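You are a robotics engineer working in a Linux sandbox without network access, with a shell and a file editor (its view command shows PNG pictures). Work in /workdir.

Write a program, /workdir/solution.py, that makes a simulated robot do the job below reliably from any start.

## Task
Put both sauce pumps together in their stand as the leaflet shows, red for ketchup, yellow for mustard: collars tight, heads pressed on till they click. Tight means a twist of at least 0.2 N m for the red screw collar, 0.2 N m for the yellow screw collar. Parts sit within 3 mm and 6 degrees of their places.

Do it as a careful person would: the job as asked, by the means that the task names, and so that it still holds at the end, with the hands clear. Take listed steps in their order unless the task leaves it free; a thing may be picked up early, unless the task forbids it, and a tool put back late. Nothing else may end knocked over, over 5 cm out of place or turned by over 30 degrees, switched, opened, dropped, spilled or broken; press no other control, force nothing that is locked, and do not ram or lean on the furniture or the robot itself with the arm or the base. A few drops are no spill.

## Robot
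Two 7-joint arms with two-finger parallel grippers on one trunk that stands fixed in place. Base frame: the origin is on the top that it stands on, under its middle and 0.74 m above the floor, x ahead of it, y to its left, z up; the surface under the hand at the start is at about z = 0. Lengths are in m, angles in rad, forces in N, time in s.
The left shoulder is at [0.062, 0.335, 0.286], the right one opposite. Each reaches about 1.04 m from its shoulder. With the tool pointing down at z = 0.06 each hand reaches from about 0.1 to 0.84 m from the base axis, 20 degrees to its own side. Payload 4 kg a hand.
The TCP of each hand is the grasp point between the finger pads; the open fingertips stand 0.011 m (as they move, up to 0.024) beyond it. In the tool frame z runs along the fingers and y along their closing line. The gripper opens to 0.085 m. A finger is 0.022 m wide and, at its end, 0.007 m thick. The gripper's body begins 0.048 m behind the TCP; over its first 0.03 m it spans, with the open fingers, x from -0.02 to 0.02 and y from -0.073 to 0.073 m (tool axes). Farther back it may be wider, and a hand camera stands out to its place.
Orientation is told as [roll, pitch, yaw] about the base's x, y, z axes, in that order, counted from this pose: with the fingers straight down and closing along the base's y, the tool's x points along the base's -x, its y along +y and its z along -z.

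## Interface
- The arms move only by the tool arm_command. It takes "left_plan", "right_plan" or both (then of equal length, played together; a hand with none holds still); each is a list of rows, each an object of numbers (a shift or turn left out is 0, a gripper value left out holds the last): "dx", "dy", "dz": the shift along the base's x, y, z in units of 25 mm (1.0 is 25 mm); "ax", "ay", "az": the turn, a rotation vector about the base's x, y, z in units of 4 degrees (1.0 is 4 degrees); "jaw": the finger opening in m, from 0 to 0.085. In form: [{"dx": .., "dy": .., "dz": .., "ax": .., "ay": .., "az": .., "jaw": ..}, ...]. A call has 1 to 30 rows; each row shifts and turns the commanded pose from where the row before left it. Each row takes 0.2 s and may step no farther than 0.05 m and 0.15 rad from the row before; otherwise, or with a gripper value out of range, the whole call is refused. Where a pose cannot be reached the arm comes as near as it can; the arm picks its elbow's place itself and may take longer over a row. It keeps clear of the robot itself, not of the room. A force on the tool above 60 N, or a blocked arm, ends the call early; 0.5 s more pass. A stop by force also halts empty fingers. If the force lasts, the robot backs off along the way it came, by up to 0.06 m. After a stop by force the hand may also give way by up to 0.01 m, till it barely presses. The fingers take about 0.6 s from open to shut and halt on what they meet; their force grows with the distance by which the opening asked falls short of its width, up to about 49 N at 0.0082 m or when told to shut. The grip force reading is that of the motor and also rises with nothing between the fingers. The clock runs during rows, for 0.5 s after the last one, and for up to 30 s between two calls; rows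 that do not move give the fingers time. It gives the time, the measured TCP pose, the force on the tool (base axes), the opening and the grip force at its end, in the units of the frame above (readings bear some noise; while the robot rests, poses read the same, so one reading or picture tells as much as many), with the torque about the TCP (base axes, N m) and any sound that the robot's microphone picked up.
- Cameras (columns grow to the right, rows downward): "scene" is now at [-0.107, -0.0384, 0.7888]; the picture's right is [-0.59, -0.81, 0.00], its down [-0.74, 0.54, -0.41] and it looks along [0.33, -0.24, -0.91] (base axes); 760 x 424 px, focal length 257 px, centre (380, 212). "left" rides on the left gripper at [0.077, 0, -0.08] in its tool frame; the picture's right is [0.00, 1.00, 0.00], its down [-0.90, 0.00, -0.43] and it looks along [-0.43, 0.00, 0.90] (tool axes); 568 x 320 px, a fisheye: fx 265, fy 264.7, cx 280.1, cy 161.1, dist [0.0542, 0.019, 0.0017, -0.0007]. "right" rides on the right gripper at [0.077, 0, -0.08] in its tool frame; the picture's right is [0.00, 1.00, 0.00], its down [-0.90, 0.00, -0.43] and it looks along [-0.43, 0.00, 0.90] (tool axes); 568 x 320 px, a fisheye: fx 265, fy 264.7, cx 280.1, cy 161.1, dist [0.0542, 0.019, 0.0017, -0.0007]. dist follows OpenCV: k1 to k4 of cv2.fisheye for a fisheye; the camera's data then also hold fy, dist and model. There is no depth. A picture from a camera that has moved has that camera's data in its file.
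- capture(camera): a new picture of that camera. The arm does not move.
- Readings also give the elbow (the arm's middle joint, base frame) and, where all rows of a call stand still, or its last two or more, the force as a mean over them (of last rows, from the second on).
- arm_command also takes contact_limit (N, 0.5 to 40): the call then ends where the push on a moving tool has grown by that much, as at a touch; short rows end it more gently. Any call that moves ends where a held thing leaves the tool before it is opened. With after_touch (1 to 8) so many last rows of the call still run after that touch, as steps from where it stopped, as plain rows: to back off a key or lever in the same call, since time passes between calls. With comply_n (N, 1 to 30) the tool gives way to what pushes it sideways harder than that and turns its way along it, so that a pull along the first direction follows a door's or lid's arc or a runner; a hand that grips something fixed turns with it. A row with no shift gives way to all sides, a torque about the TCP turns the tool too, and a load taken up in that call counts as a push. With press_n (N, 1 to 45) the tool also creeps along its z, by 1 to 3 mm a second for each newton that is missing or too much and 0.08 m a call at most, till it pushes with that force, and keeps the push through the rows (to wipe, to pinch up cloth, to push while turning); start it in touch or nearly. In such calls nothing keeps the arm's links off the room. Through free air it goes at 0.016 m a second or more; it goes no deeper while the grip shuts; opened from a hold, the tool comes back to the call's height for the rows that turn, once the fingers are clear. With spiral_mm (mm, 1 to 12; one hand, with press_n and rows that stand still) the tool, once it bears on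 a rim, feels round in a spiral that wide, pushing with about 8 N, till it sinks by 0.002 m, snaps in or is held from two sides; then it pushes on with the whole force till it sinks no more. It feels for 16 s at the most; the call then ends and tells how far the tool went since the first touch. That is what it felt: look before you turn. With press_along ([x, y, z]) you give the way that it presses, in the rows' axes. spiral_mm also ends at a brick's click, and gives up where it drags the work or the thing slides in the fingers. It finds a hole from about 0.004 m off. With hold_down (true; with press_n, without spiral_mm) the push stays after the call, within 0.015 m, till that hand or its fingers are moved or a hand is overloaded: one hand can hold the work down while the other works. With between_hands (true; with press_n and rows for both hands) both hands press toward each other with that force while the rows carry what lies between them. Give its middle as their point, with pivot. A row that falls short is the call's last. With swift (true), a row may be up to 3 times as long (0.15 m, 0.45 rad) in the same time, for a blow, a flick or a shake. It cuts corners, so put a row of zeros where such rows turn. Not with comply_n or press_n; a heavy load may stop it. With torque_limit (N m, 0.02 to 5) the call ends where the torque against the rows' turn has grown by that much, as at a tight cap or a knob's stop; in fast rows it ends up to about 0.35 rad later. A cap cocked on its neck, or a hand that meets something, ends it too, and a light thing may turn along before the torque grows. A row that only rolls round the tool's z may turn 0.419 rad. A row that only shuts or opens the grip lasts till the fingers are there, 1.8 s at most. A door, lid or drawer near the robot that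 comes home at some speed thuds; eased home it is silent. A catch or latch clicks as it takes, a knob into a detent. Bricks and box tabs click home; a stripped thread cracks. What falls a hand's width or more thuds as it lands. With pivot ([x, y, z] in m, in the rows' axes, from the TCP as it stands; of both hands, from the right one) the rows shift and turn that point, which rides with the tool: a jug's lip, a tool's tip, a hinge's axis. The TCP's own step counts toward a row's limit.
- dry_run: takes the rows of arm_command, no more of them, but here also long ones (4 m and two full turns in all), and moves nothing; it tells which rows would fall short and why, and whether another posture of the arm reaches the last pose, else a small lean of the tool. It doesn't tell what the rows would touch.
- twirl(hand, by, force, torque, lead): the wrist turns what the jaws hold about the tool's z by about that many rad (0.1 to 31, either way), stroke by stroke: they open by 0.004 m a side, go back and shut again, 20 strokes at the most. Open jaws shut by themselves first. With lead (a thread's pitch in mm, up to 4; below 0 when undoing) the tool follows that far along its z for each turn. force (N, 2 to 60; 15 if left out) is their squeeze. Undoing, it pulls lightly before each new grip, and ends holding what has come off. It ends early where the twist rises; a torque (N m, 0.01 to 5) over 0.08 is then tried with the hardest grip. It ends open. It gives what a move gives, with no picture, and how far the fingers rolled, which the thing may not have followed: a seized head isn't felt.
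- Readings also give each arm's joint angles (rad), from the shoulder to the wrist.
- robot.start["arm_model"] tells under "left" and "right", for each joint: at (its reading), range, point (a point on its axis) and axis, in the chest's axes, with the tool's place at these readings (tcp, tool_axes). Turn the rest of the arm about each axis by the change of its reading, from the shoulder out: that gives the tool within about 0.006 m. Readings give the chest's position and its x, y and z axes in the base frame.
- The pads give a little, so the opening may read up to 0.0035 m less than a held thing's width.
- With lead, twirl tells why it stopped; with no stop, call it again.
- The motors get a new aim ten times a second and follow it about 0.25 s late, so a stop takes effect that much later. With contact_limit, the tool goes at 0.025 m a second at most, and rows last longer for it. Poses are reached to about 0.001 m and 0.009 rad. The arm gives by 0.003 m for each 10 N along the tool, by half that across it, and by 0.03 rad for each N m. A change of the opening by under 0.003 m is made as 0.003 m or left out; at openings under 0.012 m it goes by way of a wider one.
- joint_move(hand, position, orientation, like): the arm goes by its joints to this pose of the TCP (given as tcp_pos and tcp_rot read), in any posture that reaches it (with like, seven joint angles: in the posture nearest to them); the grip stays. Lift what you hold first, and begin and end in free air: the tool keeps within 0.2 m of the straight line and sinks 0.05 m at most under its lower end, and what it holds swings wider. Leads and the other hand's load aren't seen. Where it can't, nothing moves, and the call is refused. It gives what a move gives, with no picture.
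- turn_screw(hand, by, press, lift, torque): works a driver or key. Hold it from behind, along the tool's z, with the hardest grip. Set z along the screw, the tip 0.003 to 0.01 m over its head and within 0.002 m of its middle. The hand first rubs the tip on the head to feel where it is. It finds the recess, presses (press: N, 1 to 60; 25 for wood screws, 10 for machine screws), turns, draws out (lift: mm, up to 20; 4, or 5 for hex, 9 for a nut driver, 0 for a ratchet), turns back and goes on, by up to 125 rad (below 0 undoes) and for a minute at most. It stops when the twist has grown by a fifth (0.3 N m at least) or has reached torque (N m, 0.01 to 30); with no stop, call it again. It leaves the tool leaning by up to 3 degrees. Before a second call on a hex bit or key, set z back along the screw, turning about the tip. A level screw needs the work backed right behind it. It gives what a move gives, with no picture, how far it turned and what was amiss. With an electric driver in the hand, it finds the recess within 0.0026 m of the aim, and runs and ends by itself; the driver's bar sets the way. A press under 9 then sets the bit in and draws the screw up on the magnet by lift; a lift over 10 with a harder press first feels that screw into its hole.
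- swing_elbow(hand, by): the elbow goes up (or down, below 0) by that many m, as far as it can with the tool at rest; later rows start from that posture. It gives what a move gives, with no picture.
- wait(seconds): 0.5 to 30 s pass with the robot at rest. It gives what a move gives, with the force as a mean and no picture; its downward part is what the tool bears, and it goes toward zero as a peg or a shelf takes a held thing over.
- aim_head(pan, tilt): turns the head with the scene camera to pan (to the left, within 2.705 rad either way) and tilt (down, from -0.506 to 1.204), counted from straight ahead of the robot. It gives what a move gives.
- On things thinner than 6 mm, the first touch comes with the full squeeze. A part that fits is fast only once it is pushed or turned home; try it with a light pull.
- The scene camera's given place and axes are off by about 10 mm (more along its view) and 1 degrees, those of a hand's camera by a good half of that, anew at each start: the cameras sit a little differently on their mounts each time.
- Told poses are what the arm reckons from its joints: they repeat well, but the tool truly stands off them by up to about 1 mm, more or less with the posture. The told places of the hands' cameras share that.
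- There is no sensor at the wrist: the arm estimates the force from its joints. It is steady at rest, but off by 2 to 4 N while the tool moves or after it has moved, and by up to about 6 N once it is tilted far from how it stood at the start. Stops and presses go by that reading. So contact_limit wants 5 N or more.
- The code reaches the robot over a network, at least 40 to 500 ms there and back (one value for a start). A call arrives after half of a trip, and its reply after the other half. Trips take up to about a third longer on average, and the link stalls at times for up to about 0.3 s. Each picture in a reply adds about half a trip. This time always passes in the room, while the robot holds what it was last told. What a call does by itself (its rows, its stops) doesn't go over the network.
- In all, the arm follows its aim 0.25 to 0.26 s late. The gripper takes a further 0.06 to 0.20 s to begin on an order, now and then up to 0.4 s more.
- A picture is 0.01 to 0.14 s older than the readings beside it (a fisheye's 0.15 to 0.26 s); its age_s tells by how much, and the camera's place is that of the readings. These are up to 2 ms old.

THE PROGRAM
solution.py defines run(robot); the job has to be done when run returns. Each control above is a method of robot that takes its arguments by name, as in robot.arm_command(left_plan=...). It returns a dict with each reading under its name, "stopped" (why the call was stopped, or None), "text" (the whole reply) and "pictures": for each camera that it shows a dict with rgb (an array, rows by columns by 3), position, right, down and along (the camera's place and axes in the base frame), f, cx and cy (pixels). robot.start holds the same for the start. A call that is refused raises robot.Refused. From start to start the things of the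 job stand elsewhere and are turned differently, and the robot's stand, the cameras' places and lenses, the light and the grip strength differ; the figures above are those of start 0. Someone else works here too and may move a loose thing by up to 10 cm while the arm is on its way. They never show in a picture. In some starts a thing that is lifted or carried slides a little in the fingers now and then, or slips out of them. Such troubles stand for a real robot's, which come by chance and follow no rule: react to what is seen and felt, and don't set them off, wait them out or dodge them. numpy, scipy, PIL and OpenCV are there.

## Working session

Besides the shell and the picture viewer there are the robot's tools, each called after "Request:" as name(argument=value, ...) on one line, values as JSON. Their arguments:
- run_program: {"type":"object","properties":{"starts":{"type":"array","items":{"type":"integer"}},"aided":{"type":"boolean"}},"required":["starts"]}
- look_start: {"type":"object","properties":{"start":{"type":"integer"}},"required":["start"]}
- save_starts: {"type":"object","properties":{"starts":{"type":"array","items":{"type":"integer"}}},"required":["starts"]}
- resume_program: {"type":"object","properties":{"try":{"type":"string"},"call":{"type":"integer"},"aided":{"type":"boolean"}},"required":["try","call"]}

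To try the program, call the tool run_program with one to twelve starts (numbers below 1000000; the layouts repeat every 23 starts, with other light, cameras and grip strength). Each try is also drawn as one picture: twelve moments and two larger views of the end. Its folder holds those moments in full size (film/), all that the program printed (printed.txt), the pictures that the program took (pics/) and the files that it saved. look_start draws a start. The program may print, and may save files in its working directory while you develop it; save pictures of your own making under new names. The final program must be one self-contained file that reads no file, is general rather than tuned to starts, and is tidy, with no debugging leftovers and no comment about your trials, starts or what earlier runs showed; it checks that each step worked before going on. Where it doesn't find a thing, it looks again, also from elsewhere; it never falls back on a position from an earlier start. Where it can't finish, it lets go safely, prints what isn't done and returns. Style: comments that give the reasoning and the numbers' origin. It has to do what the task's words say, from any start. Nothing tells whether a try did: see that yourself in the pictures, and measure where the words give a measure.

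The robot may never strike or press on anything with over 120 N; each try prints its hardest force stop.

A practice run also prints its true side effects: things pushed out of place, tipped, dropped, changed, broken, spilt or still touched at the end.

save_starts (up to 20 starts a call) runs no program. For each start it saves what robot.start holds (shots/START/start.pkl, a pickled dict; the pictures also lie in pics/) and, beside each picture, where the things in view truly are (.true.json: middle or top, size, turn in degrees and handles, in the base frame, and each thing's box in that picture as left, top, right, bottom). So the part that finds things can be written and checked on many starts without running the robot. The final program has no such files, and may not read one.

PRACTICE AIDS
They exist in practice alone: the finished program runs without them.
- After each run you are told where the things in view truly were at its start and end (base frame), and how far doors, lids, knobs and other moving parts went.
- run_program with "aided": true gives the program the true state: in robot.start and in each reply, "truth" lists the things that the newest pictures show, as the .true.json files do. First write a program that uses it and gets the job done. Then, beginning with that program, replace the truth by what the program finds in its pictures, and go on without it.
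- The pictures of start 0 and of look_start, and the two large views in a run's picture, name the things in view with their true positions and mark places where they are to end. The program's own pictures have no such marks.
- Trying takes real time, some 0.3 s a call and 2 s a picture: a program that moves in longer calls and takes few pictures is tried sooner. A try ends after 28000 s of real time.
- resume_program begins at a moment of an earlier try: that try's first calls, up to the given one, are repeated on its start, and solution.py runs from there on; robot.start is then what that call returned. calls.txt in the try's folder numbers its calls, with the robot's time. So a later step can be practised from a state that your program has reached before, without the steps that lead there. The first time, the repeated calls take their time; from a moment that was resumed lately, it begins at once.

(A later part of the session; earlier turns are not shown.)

```bash
cd /workdir && cat src/60_hand.py
```

```text
# ---------------------------------------------------------------- moving

TRAVEL_ROOM = 0.02  # kept round the arm and its load on free moves
BLIND_HEIGHT = 0.28  # the leaflet's easel, the tallest thing on the counter, is 0.265 m high


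class Trouble(Exception):
    """Something didn't go as planned; the caller looks again and tries anew."""


class Cell:
    """The robot and what it knows of its surroundings."""

    def __init__(self, robot):
        self.robot, self.readings, self.heard = robot, robot.start, ""
        self.things = []
        self.floor = BLIND_HEIGHT  # nothing goes lower till the counter has been surveyed
        self.hands = [Hand(self, name) for name in HANDS]
        self.setbacks, self.rng = 0, np.random.default_rng(0)

    def waver(self, n):
        """Random costs that grow with the setbacks in a step, so that what has failed is tried another way."""
        return self.rng.uniform(0, min(3 * self.setbacks, 12), n)

    def call(self, name, **arguments):
        try:
            reply = getattr(self.robot, name)(**arguments)
        except self.robot.Refused as refusal:
            raise Trouble(f"{name} was refused: {refusal}") from None
        if "left_tcp_pos" in reply:
            self.readings = reply
        self.heard += str(reply.get("heard", ""))
        return reply

    def photograph(self, camera):
        self.call("wait", seconds=0.6)  # the arm settles, and a fisheye's picture is up to 0.26 s old
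        bulk = []
        for hand in self.hands:
            bulk += [carried(gripper(hand.gap), hand.pose.p[None], hand.pose.R[None])[0],
                     hand.arm.link_balls(hand.joints)[0, :None if hand.camera is not camera else -4],
                     [[*hand.arm.shoulder[:2], z, 0.048] for z in np.arange(0.04, 0.3, 0.03)]]
        return View(self.call("capture", camera=camera.name)["pictures"][camera.name], camera, np.vstack(bulk))


class Hand:
    """One arm with its gripper and camera."""

    def __init__(self, cell, name):
        self.cell, self.name, self.arm = cell, name, Arm(cell.readings, name)
        self.camera = Camera(name)
        self.aim = self.pose  # rows count from the commanded pose, which is not told
        self.load, self.hold, self.width = None, None, 0.0  # the thing in the fingers, its pose in the tool frame
        self.parked = False
        self.base = Thing(Kind("base", [cylinder(96, 0, 340)]), Pose(self.arm.shoulder * [1, 1, 0]))

    # ---- readings

    def read(self, key):
        return np.array(self.cell.readings[f"{self.name}_{key}"])

    @property
    def pose(self):
        return Pose(self.read("tcp_pos"), Rotation.from_euler("xyz", self.read("tcp_rot")).as_matrix() @ TOOL_DOWN)

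    @property
    def joints(self):
        return self.read("joint angles")

    @property
    def gap(self):
        return float(self.read("finger_gap").clip(0, OPEN))

    @property
    def other(self):
        return self.cell.hands[self.cell.hands[0] is self]

    def remoteness(self, point):
        """How ill this hand suits for looking at a point, in metres; an arm that is out already is nearer."""
        return np.linalg.norm(self.arm.shoulder - point) + 0.15 * self.parked

    def look(self):
        return self.cell.photograph(self.camera)

    # ---- room

    def bulk(self, q):
        """The arm in this posture as an obstacle for the other one."""
        p, _, joints, _ = self.arm.forward(q)
        knots = np.vstack([joints[0, [1, 3, 5]], p]) / MM
        return Thing(Kind("arm", [rod(width, a - 30 * unit(b - a), b + 30 * unit(b - a))
                                  for width, a, b in zip((140, 130, 220), knots, knots[1:])]))

    def obstacles(self):
        return [MAST, self.other.base, self.other.bulk(self.other.joints), *self.cell.things]

    def tool_balls(self):
        """The gripper and its load as spheres in the tool frame."""
        return np.vstack([gripper(self.gap), *([self.load.at(self.hold).balls] if self.load else [])])

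    @property
    def sag(self):
        """How far the gripper or its load reaches below the TCP."""
        return -(self.tool_balls() @ np.r_[self.pose.R[2], -1]).min()

    def room(self, q, balls, obstacles, floor=None):
        """For each posture the room round the links and round these spheres, which ride with the tool."""
        p, R, joints, _ = self.arm.forward(q)
        links, tool = self.arm.link_balls(q)[:, 3:], carried(balls, p, R)
        floor = self.cell.floor if floor is None else floor
        room = clearance(np.hstack([links[:, 9:], tool]), [self.base, *obstacles], floor)
        room = np.minimum(room, clearance(links[:, :9], obstacles))
        shoulder, upper_arm = joints[:, 1:2], joints[:, 3:4] - joints[:, 1:2]
        offset = tool[..., :3] - shoulder
        share = ((offset * upper_arm).sum(-1) / (upper_arm ** 2).sum(-1)).clip(0, 1)
        to_upper_arm = np.linalg.norm(offset - share[..., None] * upper_arm, axis=-1) - tool[..., 3] - 0.07
        return np.minimum(room, to_upper_arm.min(1))

    # ---- free moves, by the joints

    def route(self, goal):
        """Postures that lead to the goal along clear straight lines in joint space: direct, or by way of higher ones."""
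        start, balls, obstacles = self.joints, self.tool_balls(), self.obstacles()
        ends = np.array([start, goal])
        ends_p, ends_room = self.arm.forward(ends)[0], self.room(ends, balls, obstacles)

        def clear(a, b):
            path = np.linspace(a, b, int(np.abs(b - a).max() / 0.03) + 2)
            # An end that is tight itself asks for less, but the room has to grow away from it.
            away = np.linalg.norm(self.arm.forward(path)[0][:, None] - ends_p, axis=2)
            needed = np.minimum((ends_room - 0.003 + 0.1 * away).min(1), TRAVEL_ROOM)
            return (self.room(path, balls, obstacles) >= needed).all()

        def shifted(q, by):
            pose = self.arm.pose(q)
            return self.arm.solve(pose.p[None] + by, pose.R[None], q[None], 6)[0][0]

        def detours():
            yield []
            for up in (0.05, 0.1, 0.18, 0.28):
                a, b = shifted(start, up * EZ), shifted(goal, up * EZ)
                yield from ([a], [b], [shifted((start + goal) / 2, up * EZ)], [a, b])
            # Two trees of clear ways grow from the ends till they meet.
            rng, trees = np.random.default_rng(0), ([[start]], [[goal]])
            for k in range(1500):
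                mine, theirs = trees[k % 2], trees[1 - k % 2]
                aim = (start + rng.random() * (goal - start) + rng.normal(0, 0.6, 7)).clip(self.arm.low, self.arm.high)
                way = min(mine, key=lambda way: np.linalg.norm(way[-1] - aim))
                q = way[-1] + (aim - way[-1]) * min(1, rng.uniform(0.1, 0.7) / np.abs(aim - way[-1]).max())
                if clear(way[-1], q):
                    mine.append(way + [q])
                    rest = min(theirs, key=lambda way: np.linalg.norm(way[-1] - q))
                    if clear(q, rest[-1]):
                        yield (way + [q] + rest[::-1])[::-1 if k % 2 else 1][1:-1]

        for vias in detours():
            knots = [start, *vias, goal]
            if all(clear(a, b) for a, b in zip(knots, knots[1:])):
                for k in range(len(knots) - 2, 0, -1):
                    if clear(knots[k - 1], knots[k + 1]):
                        del knots[k]
                return [q for a, b in zip(knots, knots[1:]) for q in self._legs(a, b)]
        raise Trouble(f"no clear way for the {self.name} arm")

    def _legs(self, a, b):
        """Split a line till joint_move has no reason to leave it: it wants 0.2 m of bow and 0.05 m of sag at most."""
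        p = self.arm.forward(np.linspace(a, b, 11))[0]
        bow = np.linalg.norm(p - np.linspace(p[0], p[-1], 11), axis=1).max()
        if bow < 0.14 and p[:, 2].min() > p[[0, -1], 2].min() - 0.03:
            return [b]
        return self._legs(a, (a + b) / 2) + self._legs((a + b) / 2, b)

    def travel(self, goal, pose=None):
        """Go to a posture; `pose` is the exact pose that it stands for."""
        legs, splits = self.route(goal), 0
        self.parked = False
        while legs:
            aim = pose if pose is not None and len(legs) == 1 else self.arm.pose(legs[0])
            try:
                reply = self.cell.call("joint_move", hand=self.name, position=aim.p.tolist(), like=legs[0].tolist(),
                                       orientation=roll_pitch_yaw(aim.R @ TOOL_DOWN))
            except Trouble:  # the robot finds no way of its own for so long a leg
                if splits == 3:
                    self.cell.setbacks += 1
                    raise
                legs, splits = [(self.joints + legs[0]) / 2, *legs], splits + 1
                continue
            self.aim = self.pose if reply["stopped"] else aim
            self.check_load()
            if reply["stopped"]:
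                raise Trouble(f"the {self.name} arm was stopped: {reply['stopped']}")
            del legs[0]

    def best_of(self, poses, extra_costs):
        """Of these poses the one that is cheapest to reach with room round it, as (posture, pose)."""
        extra_costs = extra_costs + self.cell.waver(len(poses))
        spanned = [i for i, pose in enumerate(poses) if self.arm.spans(pose)]
        options = [(cost + extra_costs[i], i, q)
                   for i, found in zip(spanned, self.arm.postures([poses[i] for i in spanned], self.joints, 6))
                   for cost, q in found]
        balls, obstacles = self.tool_balls(), self.obstacles()
        for _, i, q in sorted(options, key=lambda option: option[0]):
            if self.room(q[None], balls, obstacles)[0] >= TRAVEL_ROOM:
                return q, poses[i]
        raise Trouble(f"the {self.name} arm reaches none of the poses")

    def parking(self):
        """A posture high up and turned out to the arm's own side, out of the other arm's way."""
        if self.parked:
            return self.joints
        heading = np.sign(self.arm.shoulder[1]) * 55 * DEG
        spot = self.arm.shoulder + turn(heading * EZ) @ [0.42, 0, 0.16]
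        poses = [Pose(spot, turn(heading * EZ) @ turn(-lean * EY) @ turn(yaw * EZ) @ TOOL_DOWN)
                 for lean in (0, 30 * DEG) for yaw in np.arange(8) * 45 * DEG]
        return min((option for found in self.arm.postures(poses, self.joints, 6) for option in found),
                   key=lambda option: option[0])[1]

    def park(self):
        if not self.parked:
            self.travel(self.parking())
            self.parked = True

    # ---- straight moves and the fingers

    def rows(self, rows, **guard):
        reply = self.cell.call("arm_command", **{f"{self.name}_plan": rows}, **guard)
        self.check_load()
        return reply

    def dropped(self):
        return self.gap < max(self.width - 0.004, self.width / 2)

    def check_load(self):
        if self.load and self.dropped():
            raise Trouble(f"the {self.load} slipped out of the fingers")

    def glide(self, pose, speed=0.1, jaw=None, **guard):
        """A straight move. Returns whether it got to its end; a stop that no guard asked for is trouble."""
        start = self.aim
        far, angle = start.apart(pose)
        n = min(int(max(far / (0.2 * speed), angle / 0.1)) + 1, 30)  # a row lasts 0.2 s
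        step = np.r_[(pose.p - start.p) / 0.025, turn_vector(pose.R @ start.R.T) / (4 * DEG)] / n
        rows = [dict(zip(("dx", "dy", "dz", "ax", "ay", "az"), step.tolist()))] * n
        self.aim = pose
        stopped = self.rows(rows + ([] if jaw is None else [{"jaw": float(jaw)}]), **guard)["stopped"]
        if stopped:  # the command then lies on the line, as far along as the tool got
            self.aim = start.towards(pose, (self.pose.p - start.p) @ (pose.p - start.p) / max(far, MM) ** 2)
            if not guard:
                raise Trouble(f"the {self.name} arm was stopped: {stopped}")
        return not stopped

    def push(self, force, **feeling):
        """Creep straight down till the tool pushes with this force."""
        self.rows([{}] * 3, press_n=force, press_along=[0, 0, -1], **feeling)
        self.aim = self.pose

    def line_up(self, point, play=0.0):
        """Sideways, till the tool is within `play` of the upright line through a point."""
        way = (point - self.pose.p) * [1, 1, 0]
        if np.linalg.norm(way) > play + 0.0006:
            self.glide(self.aim.shifted(way - play * unit(way)), 0.01)

    def settle(self, pose):
        """Make up for what the arm falls short by: its aims lie on a grid of 1 mm, and its joints stick."""
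        self.glide(pose, 0.03)
        for _ in range(2):
            error = pose.p - self.pose.p
            if np.hypot(*error[:2]) > 0.0006:
                self.glide(self.aim.shifted(0.8 * error * [1, 1, 0]))

    def jaw(self, gap):
        if gap == 0 or abs(gap - self.gap) > 0.002:
            self.rows([{"jaw": float(min(gap, OPEN))}])


def camera_pose(target, direction, distance, roll=0.0):
    """The tool pose whose camera looks at the target along `direction`. At roll 0 it rides on the far side."""
    level = unit(direction * [1, 1, 0])
    down = turn(roll * direction) @ unit(np.cross(direction, np.cross(-level - EZ, direction)))
    return Pose(target - distance * direction, np.transpose([np.cross(down, direction), down, direction])) \
        @ CAMERA.inverse()


def slant(heading, off_vertical):
    """A direction that points down, leaning toward a heading."""
    return turn(heading * EZ) @ [np.sin(off_vertical), 0, -np.cos(off_vertical)]
```

```bash
cd /workdir && cat src/65_plan.py src/70_counter.py
```

```text
# ---------------------------------------------------------------- grips, places, and the choice among them

FINGER_ROOM = 0.0014  # the least room round a finger; the ball's tee leaves little more
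TAKING = ((0.020, 0), (0.009, 4))  # how much wider than a part the fingers come down, and what that costs
LETTING_GO = 0.009
BLOCKER_COST = 100  # costs are about seconds, and clearing a thing away takes a minute and has its risks


class Grip:
    """The tool's pose in a part's frame, and the width between the pads. A `proven` one holds the part already."""

    def __init__(self, tool, width, cost=0.0, proven=False):
        self.tool, self.width, self.cost, self.proven = tool, width, cost, proven


def side_grips(kind, width, band, heights, headings=(0,), spots=(0,), cost=0):
    """The ways to close the pads on the band of a part between two heights; in mm and degrees.

    The tool leans about its closing line; `heights` are those of the pads' lowest corner, `spots` lie along y.
    """
    line, part = np.outer(np.arange(band[0] + 0.5, band[1]), EZ), Thing(kind)
    for lean, (k, height), beyond in itertools.product(range(-90, 91, 15), enumerate(heights), (7, 4, 0, -3)):
        tips = Pose((-np.sign(lean) * beyond, 0, height + 11 * abs(np.sin(lean * DEG))), turn(lean * DEG * EY) @ TOOL_DOWN)
        across, _, behind = tips.local(line).T
        touch = ((np.abs(across) < 9) & (behind < -2) & (behind > -35)).sum()  # a pad is 22 by 37 mm
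        if touch < min(len(line), 3) or beyond and not lean:
            continue
        price = cost + 1.5 * k + 0.12 * abs(lean) + 0.0018 * lean ** 2 + 0.05 * abs(beyond)
        price += 6 * max(1 - touch / min(len(line), 12), 0)
        tcp = Pose(tips.p * MM - fingertip(width * MM) * tips.axis, tips.R)
        for heading, spot in itertools.product(headings, spots):
            tool = Pose.flat(0, spot * MM, 0, heading * DEG) @ tcp
            if clearance(carried(gripper((width + 6) * MM), tool.p[None], tool.R[None]), [part], -1)[0] > FINGER_ROOM:
                yield Grip(tool, width * MM, price + 0.1 * abs(spot))


@functools.cache
def grips(kind):
    """All grips on a kind of part, the best first. The widths are what the fingers read."""
    ways = {JAR: [(58, (60, 100), (70, 82), (90,), (0, -25, 25)),
                  (2.5, (80, 100), (85,), (0,), (-53.8, 53.8), 12)],  # by an end wall, where the sides are out of reach
            LID: [(35.6, (10, 25), (12,), range(0, 180, 15))],
            BARREL: [(33.5, (110, 113), (104, 98))],
            BALL: [(12, (3, 9), (1, 2))],
            SPRING: [(17.6, (0, 40), (28, 22))],
            PLUNGER: [(10.5, (11, 66), (45, 35, 28))],
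            COLLAR: [(44.5, (0, 18), (5, 9)), (18.5, (18, 24), (19.3,), (0,), (0,), 12)],  # or by its boss, in a bay
            HEAD: [(35.5, (25, 30), (12, 18), range(0, 360, 15))]}
    return sorted((grip for way in ways[kind] for grip in side_grips(kind, *way)), key=lambda grip: grip.cost)


def equivalents(pose, kind):
    """The poses in which a thing of this kind looks the same. A round one that lies has its y level in the first."""
    n, first = (kind.symmetry, 0) if kind.symmetry else (18, np.arctan2(pose.R[2, 1], pose.R[2, 0]))
    poses = [pose @ Pose(R=turn((first + 2 * np.pi * k / n) * EZ)) for k in range(n)]
    if kind is SPRING and pose.tilt > 45 * DEG:  # its ends are alike
        poses += [pose @ Pose(kind.height * EZ, TOOL_DOWN) for pose in poses]
    return poses


class Place:
    """Where a part goes: upright, `depth` below a point of its host, the mouth. In mm and degrees.

    A part's `skirt` passes the mouth before anything can touch. The part may be let go up to `drop` above its place,
    by a tool that leans by up to `lean`. A push fit is pressed home with `push`, in N. With `rest`, it lies down.
    """

    def __init__(self, host, mouth, depth, skirt=0, drop=0, lean=90, push=0, yaw=None, rest=Pose()):
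        self.host, self.mouth, self.depth, self.skirt = host, np.multiply(mouth, MM), depth * MM, skirt * MM
        self.drop, self.lean, self.push, self.yaw, self.rest = drop * MM, lean * DEG, push, yaw, rest

    @property
    def pose(self):
        upright = Pose.flat(*self.host.pose.p, self.host.pose.yaw)
        return Pose.flat(*upright(self.mouth) - (self.depth + self.skirt) * EZ,
                         upright.yaw if self.yaw is None else self.yaw) @ self.rest

    @property
    def aside(self):
        """How far the mouth of a leaning host lies beside the place."""
        return (self.host.pose(self.mouth) - (self.pose @ self.rest.inverse()).p) * [1, 1, 0]

    def pose_near(self, pose, kind):
        """Of the equivalent poses in this place, the one that is least turned from a given one."""
        twist = (self.pose.inverse() @ pose).yaw
        if kind.symmetry:
            twist = round(twist * kind.symmetry / (2 * np.pi)) * 2 * np.pi / kind.symmetry
        return self.pose @ Pose(R=turn(twist * EZ))


class Visit:
    """A way straight down to a tool pose and up again, to take a part or to leave it."""

    def __init__(self, part, grip, tool, opening, cost, place=None, drop=0.0):
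        self.part, self.grip, self.tool, self.opening = part, grip, tool, opening
        self.cost, self.place, self.drop = cost, place, drop
        self.hand = self.top = self.posture = None
        self.blockers, self.seconds = [], 0.0
        # A finger gets into the mouth of a lying jar only along itself, from this far off.
        self.entry = -0.04 * tool.axis * (part.kind is JAR and grip.width < 0.01 and part.pose.tilt > 1)


class Planner:
    """Chooses hand and grip for one part. `loose` things may be cleared out of the way; all others stay."""

    def __init__(self, cell, part, loose, imagined=()):
        self.cell, self.part = cell, part
        self.loose = [thing for thing in loose if thing is not part]
        self.fixed = [thing for thing in [*cell.things, *imagined] if thing is not part and thing not in loose]
        self.robot = {hand: [MAST, hand.other.base, hand.other.bulk(hand.other.parking())] for hand in cell.hands}

    def _crowding(self, tools, part, grip, opening):
        """For each tool pose, what it costs to have the fingers there, open and shut; infinite if they can't be."""
        p, R = np.array([tool.p for tool in tools]), np.array([tool.R for tool in tools])
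        opened, shut = (carried(gripper(gap), p, R) for gap in (opening, grip.width))
        both = np.hstack([opened, shut])
        fixed = np.minimum(clearance(both, self.fixed, 0, 0.01), clearance(opened, [] if grip.proven else [part], 0, 0.01))
        loose = clearance(both, self.loose, -1, 0.012)
        beside = clearance(both, [thing for thing in self.fixed if thing.kind in (STAND, LEAFLET)], -1, 0.008)
        cost = 600 * (0.012 - loose.clip(0)) + 600 * (0.008 - beside) + BLOCKER_COST * (loose < 0.003)
        return np.where(fixed > FINGER_ROOM, cost + self.cell.waver(len(tools)), np.inf)

    def _usable(self, pose, grip, lean):
        tools = [turned @ grip.tool for turned in equivalents(pose, self.part.kind)]
        return [tool for tool in tools if -tool.axis[2] > np.cos(lean + 5 * DEG)
                and any(hand.arm.spans(tool) for hand in self.cell.hands)]

    def takings(self, grip):
        """The ways to take the part with a grip, as far as the gripper alone decides."""
        tools, visits = self._usable(self.part.pose, grip, 75 * DEG), []
        for margin, price in TAKING if tools else ():
            opening = min(grip.width + margin, OPEN)
            visits += [Visit(self.part, grip, tool, opening, cost + price + 20 * (1 + tool.axis[2]))
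                       for tool, cost in zip(tools, self._crowding(tools, self.part, grip, opening)) if cost < np.inf]
        return visits

    def leavings(self, grip, places):
        """Likewise to leave it, from the least height at which the fingers have room."""
        visits, opening = [], grip.width + LETTING_GO
        for place in places:
            tools, part = self._usable(place.pose, grip, place.lean), self.part.at(place.pose)
            for drop in np.arange(0, place.drop + MM / 2, MM) if tools else ():
                raised = [tool.shifted(drop * EZ) for tool in tools]
                if place.drop and self._crowding(raised[:1], part, grip, opening)[0] == np.inf:
                    continue
                visits += [Visit(part, grip, tool, opening, cost, place, drop)
                           for tool, cost in zip(raised, self._crowding(raised, part, grip, opening)) if cost < np.inf]
                break
        return visits

    def _complete(self, hand, visit, posture):
        """The visit with the arm's way up from this posture, and what stands in that way; None if there is none."""
        grip, tool = visit.grip, visit.tool
        load = self.part.at(grip.tool.inverse()).balls
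        fingers = np.vstack([gripper(visit.opening), gripper(grip.width)])
        rises = np.arange(0, 0.3, 0.01)
        p, R = tool.p + visit.entry + np.outer(rises, EZ), np.tile(tool.R, (len(rises), 1, 1))
        everything = carried(np.vstack([gripper(OPEN), fingers, load]), p, R)
        free = clearance(everything, self.fixed + self.loose, self.cell.floor, 0.03) > TRAVEL_ROOM + 0.002
        free &= clearance(carried(fingers, p, R), [visit.part], 0, 0.03) > TRAVEL_ROOM
        free &= rises > (visit.place.depth - visit.drop + 0.025 if visit.place else 0)
        n = free.argmax() + 1
        path = hand.arm.follow(posture, [Pose(p[n - 1], tool.R)]) if free.any() else None
        to_robot = -1 if path is None else hand.room(path, fingers, self.robot[hand], -1).min()
        if to_robot < 0.008:
            return None
        column = carried(fingers, p[:n], R[:n])
        beside_part = clearance(column[:, :len(fingers) // 2], [] if grip.proven else [visit.part]).min()
        if min(clearance(column, self.fixed).min(), beside_part) < FINGER_ROOM:
            return None
        links = hand.arm.link_balls(path)[:, 3:]
        if clearance(links, self.fixed).min() < 0.01:
            return None
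        swept = np.hstack([column, carried(load, p[:n], R[:n])])[0 if visit.place else 1:]
        done = copy.copy(visit)
        done.hand, done.top, done.posture = hand, Pose(p[n - 1], tool.R), path[-1]
        done.blockers = [thing for thing in self.loose if min(clearance(links, [thing], -1).min() - 0.007,
                                                              clearance(column, [thing], -1).min(),
                                                              clearance(swept, [thing], -1).min() + 0.002) < 0.003]
        done.cost = visit.cost % BLOCKER_COST + BLOCKER_COST * len(done.blockers) + 300 * max(0.04 - to_robot, 0)
        return done

    def best_visit(self, hand, visits, near, limit=np.inf):
        """The visit that is best for a hand that comes from the posture `near`."""
        visits = sorted((visit for visit in visits if visit.cost < limit and hand.arm.spans(visit.tool)),
                        key=lambda visit: visit.cost)[:36]
        found = hand.arm.postures([visit.tool for visit in visits], near, 8)
        options = [(visit.cost + seconds, seconds, visit, q) for visit, some in zip(visits, found) for seconds, q in some]
        best = None
        for total, seconds, visit, q in sorted(options, key=lambda option: option[0])[:25]:
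            if best and total >= best.cost + best.seconds:
                break
            done = self._complete(hand, visit, q)
            if done and (not best or done.cost + seconds < best.cost + best.seconds):
                best, done.seconds = done, seconds
        return best

    def can_take(self):
        return any(self.best_visit(hand, takings, hand.joints)
                   for grip in grips(self.part.kind) for takings in [self.takings(grip)] for hand in self.cell.hands)

    def transfer(self, places):
        """The best pair of visits that takes the part to one of the places; None if there is none."""
        options = [(grip.cost + min(visit.cost for visit in takings), grip, takings)
                   for grip in grips(self.part.kind)
                   if any(-grip.tool.axis[2] > np.cos(place.lean + DEG) for place in places)
                   for takings in [self.takings(grip)] if takings]
        best, best_total, limit = None, np.inf, np.inf
        for cost, grip, takings in sorted(options, key=lambda option: option[0]):
            if cost > limit:
                break
            leavings = self.leavings(grip, places)
            if cost + min((visit.cost for visit in leavings), default=np.inf) >= limit:
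                continue
            for hand in self.cell.hands:
                take = self.best_visit(hand, takings, hand.joints, limit - grip.cost)
                leave = take and self.best_visit(hand, leavings, take.posture, limit - grip.cost - take.cost)
                if leave:
                    cost = grip.cost + take.cost + leave.cost
                    total = cost + 0.5 * (take.seconds + leave.seconds + 8 * (not hand.other.parked))
                    if total < best_total:
                        best, best_total, limit = (take, leave), total, min(limit, cost + 2)
        return best


# ---------------------------------------------------------------- keeping track of what is on the counter

REACH = np.array([(-0.1, -0.8), (1.2, 0.8)])  # the corners of what the two arms can reach
TRAVEL_HEIGHT = 0.125  # over the tallest loose part: a barrel that stands on a board
MOUNT_SPREAD = np.r_[5 * MM, 5 * MM, 10 * MM, [0.6 * DEG] * 3]  # how far a hand camera sits off its told pose
FOUND, FAINT = 0.3, 0.15  # the share of its edges that bears a thing out, and the share that is worth a closer look
SURE = 0.43  # for a long white thing, a third of which any straight edge bears out
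# The survey's pictures, from 0.43 m up: (heading from the shoulder toward the other arm, distance, slant).
SWEEP = ((-24, 0.72, 15), (3, 0.8, 20), (27, 0.82, 20), (50, 0.68, 15), (70, 0.42, 12),
         (40, 0.36, 3), (5, 0.36, 3), (-35, 0.36, 3))
# Large things are looked for first, so that their edges aren't taken for small ones.
SEARCH_ORDER = (("leaflet",), ("stand", "board", "jar", "lid"), ("head", "barrel"), ("collar", "plunger"),
                ("spring", "ball"))


class Counter:
    """Finds the things. Each is either in cell.things, in a hand, or in `lost` with its last pose as a hint."""

    def __init__(self, cell):
        self.cell, self.sweeps = cell, 0
        self.lost = [Thing(LEAFLET), Thing(STAND)]
        for sauce in SAUCES:
            self.lost += [Thing(BOARDS[0], None, "blue"), Thing(JAR), Thing(BARREL), Thing(BALL),
                          Thing(SPRING, None, "wire"), *(Thing(kind, None, sauce) for kind in (LID, PLUNGER, COLLAR, HEAD))]
        self.hinted = []  # the lost things that have not yet been looked for round their hints
        self.mirages = []  # (kind, point) where a closer look showed nothing
        self.footprints = []  # points on which things have been seen to stand
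        self.touched = set()  # what the fingers have closed on, or tried to

    def others(self, *things):
        return [thing for thing in self.cell.things if thing not in things]

    def lose(self, thing):
        self.cell.things = self.others(thing)
        self.lost.append(thing)
        self.hinted.append(thing)

    # ---- taking pictures

    def sweep(self):
        """Pictures of the whole counter from both hands; each sweep from a little elsewhere."""
        views, shift = [], (0, 11, -9, 5)[self.sweeps % 4]
        self.sweeps += 1
        for hand in self.cell.hands:
            hand.other.park()
            for heading, distance, lean in SWEEP:
                heading = -np.sign(hand.arm.shoulder[1]) * (heading + shift) * DEG
                target = hand.arm.shoulder * [1, 1, 0] + turn(heading * EZ) @ EX * distance
                changes = np.array(list(itertools.product((0, 10, -10), (0, -20, 20))))
                poses = [camera_pose(target, slant(heading, angle), 0.43 / np.cos(angle), roll)
                         for angle, roll in (changes + (lean, 0)) * DEG]
                with contextlib.suppress(Trouble):  # the pictures overlap, so one may be left out
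                    hand.travel(*hand.best_of(poses, np.abs(changes) @ (0.6, 0.25)))
                    views.append(hand.look())
        return views

    def look_round(self, hand, point, count, distance=0.26, slants=(35, 20), seen=(), subject=()):
        """Pictures of a point from directions well apart, till there are `count` with those already seen."""
        hand.other.park()
        views, hiding = list(seen), [thing for thing in self.others(*subject) if thing.distance(point) > 0.005]
        directions = [(slant(heading * DEG, lean * DEG), 2 * k)
                      for k, lean in enumerate(slants) for heading in range(0, 360, 30)]
        directions = [(direction, cost + 50 * any(thing.crossed(point, point - distance * direction) > 0
                                                  for thing in [MAST, *hiding])) for direction, cost in directions]
        for _ in range(count + 3):
            if len(views) >= count:
                break
            options = []
            for direction, cost in directions:
                nearest = min((np.arccos(direction @ unit(point - view.pose.p) - 1e-9) for view in views), default=1)
                if nearest > 0.5 * slants[0] * DEG:
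                    poses = [camera_pose(point, direction, distance, roll * DEG) for roll in range(0, 360, 60)]
                    options += [(pose, cost + 4 * pose.axis[2] - 12 * min(nearest, 0.75)) for pose in poses]
            with contextlib.suppress(Trouble):
                hand.travel(*hand.best_of([pose for pose, _ in options], [cost for _, cost in options]))
                views.append(hand.look())
        return views

    # ---- finding

    def calibrate(self, views):
        """A first correction of both hand cameras, from the things that their colours give away."""
        cameras = [hand.camera for hand in self.cell.hands]
        for camera in cameras:
            balance(camera, views)
        for view in views:
            view.develop()
        leaflet = Chart(views, *REACH, [MAST], 0.006).guesses(Thing(LEAFLET), Pose(), 1)
        chart = Chart(views, *REACH, [MAST, *leaflet], 0.006)
        marks = chart.guesses(Thing(Kind("plate", BOARDS[0].solids[:1], 2), None, "blue"), Pose(), 2)
        marks += [guess for sauce in SAUCES for guess in chart.guesses(Thing(LID, None, sauce), Pose(), 1)]
        self.refine(marks, spread(10, 0.1, 0.1, 8), views, leaflet, (12, 8, 6, 4, 3, 2), MOUNT_SPREAD)

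    def refine(self, things, slack, views, others, reaches, mount_slack):
        fit([([thing], slack) for thing in things], views, others, reaches,
            {hand.camera: mount_slack for hand in self.cell.hands})
        for view in views:
            view.develop()

    def gather(self, views, low, high, follow_up=True):
        """Look for the lost things in these views of a patch of the counter. Faint signs of them become hints."""
        for names in SEARCH_ORDER:
            wanted = [thing for thing in self.lost if thing.kind.name in names]
            chart = wanted and Chart(views, low, high, [MAST, *self.cell.things])
            for name in sorted({str(thing) for thing in wanted}, key=lambda name: (names.index(name.split()[-1]), name)):
                alike, known = [thing for thing in wanted if str(thing) == name], [MAST, *self.cell.things]
                # A steel ball mirrors the board, so it hardly shows; but it is kept on the board's tee.
                likely = tees(known) if name == "ball" and not set(alike) <= self.touched else ()
                found = [(share, seen) for share, seen in identify(chart, alike[0], known, len(alike) + 1, likely)
                         if not any(kind is seen.kind and np.linalg.norm(seen.middle - point) < 0.015 and share < 0.5
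                                    for kind, point in self.mirages)]
                for share, seen in found[:len(alike)]:
                    thing = min(alike, key=lambda thing: np.linalg.norm(thing.middle - seen.middle))
                    alike.remove(thing)
                    if share >= (SURE if seen.kind in (JAR, BARREL) else FOUND):
                        thing.kind, thing.pose = seen.kind, seen.pose
                        self.lost.remove(thing)
                        self.cell.things.append(thing)
                        self.footprints.append(thing.skin[thing.skin[:, 2] < 0.02])
                    elif share >= FAINT and follow_up:
                        thing.pose = seen.pose
                        self.hinted.append(thing)

    def survey(self):
        """Find all things, and with them how the cameras truly sit. Returns the stand."""
        for hand in self.cell.hands:
            hand.glide(hand.aim.shifted(max(BLIND_HEIGHT + 0.05 - hand.pose.p[2], 0) * EZ))
        views = self.sweep()
        self.calibrate(views)
        self.gather(views, *REACH)
        if any(thing.kind.radius > 0.05 for thing in self.lost):  # only with these known can the hands go lower
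            self.gather(self.sweep(), *REACH)
        stand = next((thing for thing in self.cell.things if thing.kind is STAND), None)
        if stand is None:
            raise Trouble("the stand was not found")
        self.cell.floor = TRAVEL_HEIGHT
        # Near pictures with the tool turned all ways tell a camera's shift from its tilt.
        for hand in self.cell.hands[::-1]:
            views += self.look_round(hand, stand.middle, 4, 0.27, subject=[stand])
        flat = [thing for thing in self.cell.things if thing.kind in (STAND, *BOARDS, JAR, LID) and thing.pose.tilt < DEG]
        self.refine(flat, spread(3, 0.1, 0.1, 2), views, self.others(*flat), (4, 3, 2, 1.5, 1.5), MOUNT_SPREAD / 2)
        for thing in self.others(*flat):
            if thing.kind is not LEAFLET:
                thing.pose = measure(thing, views, self.others(thing), (3, 2, 1.5))[0].pose
        self.search_nearby()
        return stand

    def search_nearby(self):
        """Look round the places where things were lost; someone moves a thing by 0.1 m at most."""
        while self.hinted:
            thing, views = self.hinted[-1], []
            point = thing.middle * [1, 1, 0] + 0.02 * EZ
            for hand in sorted(self.cell.hands, key=lambda hand: hand.remoteness(point)):
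                if thing in self.lost:
                    views += self.look_round(hand, point, 4, 0.33, (25, 38, 10))
                    self.gather(views, point - 0.3, point + 0.3, follow_up=False)
            if thing in self.lost:
                self.mirages.append((thing.kind, thing.middle))
            self.hinted.pop()

    def search_everywhere(self):
        self.gather(self.sweep(), *REACH)
        self.search_nearby()

    # ---- checking

    def review(self, thing, views):
        """Refit a loose thing to new pictures. Returns False if they speak against its being there."""
        fitted, share, n = measure(thing, views, self.others(thing))
        before, n_before = support(thing, views, self.others(thing))
        if share >= max(FOUND, before - 0.1) and n >= 12:
            if thing.kind is SPRING:  # the ends of a coil are slanted, so one picture misplaces it by up to 3 mm
                return np.linalg.norm(fitted.middle - thing.middle) < 0.0045
            thing.pose = fitted.pose
        return max(share, before) >= FOUND or n_before < 12

    def strays(self, things, view):
        """Those of the things that a picture should show clearly, and doesn't."""
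        scores = [(thing, *support(thing, [view], self.others(thing))) for thing in things]
        return [thing for thing, share, n in scores if n >= 30 and share < 0.2 and not self.review(thing, [view])]

    def free_spots(self, part, near):
        """Clear places on the counter, the nearest first. Between things there is sure to be counter."""
        things = self.others(part)
        points = np.mgrid[0.1:0.9:0.02, -0.6:0.6:0.02, 0:1].reshape(3, -1).T
        points = points[Delaunay(np.vstack(self.footprints)[:, :2]).find_simplex(points[:, :2]) >= 0]
        room = np.min([thing.distance(points + z * EZ) for thing in [MAST, *things] for z in (0.005, 0.05, 0.1)], 0)
        room -= part.kind.radius if part.kind is BARREL else np.linalg.norm(part.kind.skin[:, :2], axis=1).max()
        stretch = np.min([np.abs(np.linalg.norm((points - hand.arm.shoulder)[:, :2], axis=1) - 0.48)
                          for hand in self.cell.hands], 0)
        cost = np.linalg.norm(points - near, axis=1) + 4 * (stretch - 0.15).clip(0) - 6 * room.clip(None, 0.055)
        spots = []
        for point in points[np.argsort(cost)][room[np.argsort(cost)] > 0.005]:
            if len(spots) < 4 and all(np.linalg.norm(point - other) > 0.07 for other in [part.middle * [1, 1, 0], *spots]):
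                spots.append(point)
        return spots
```

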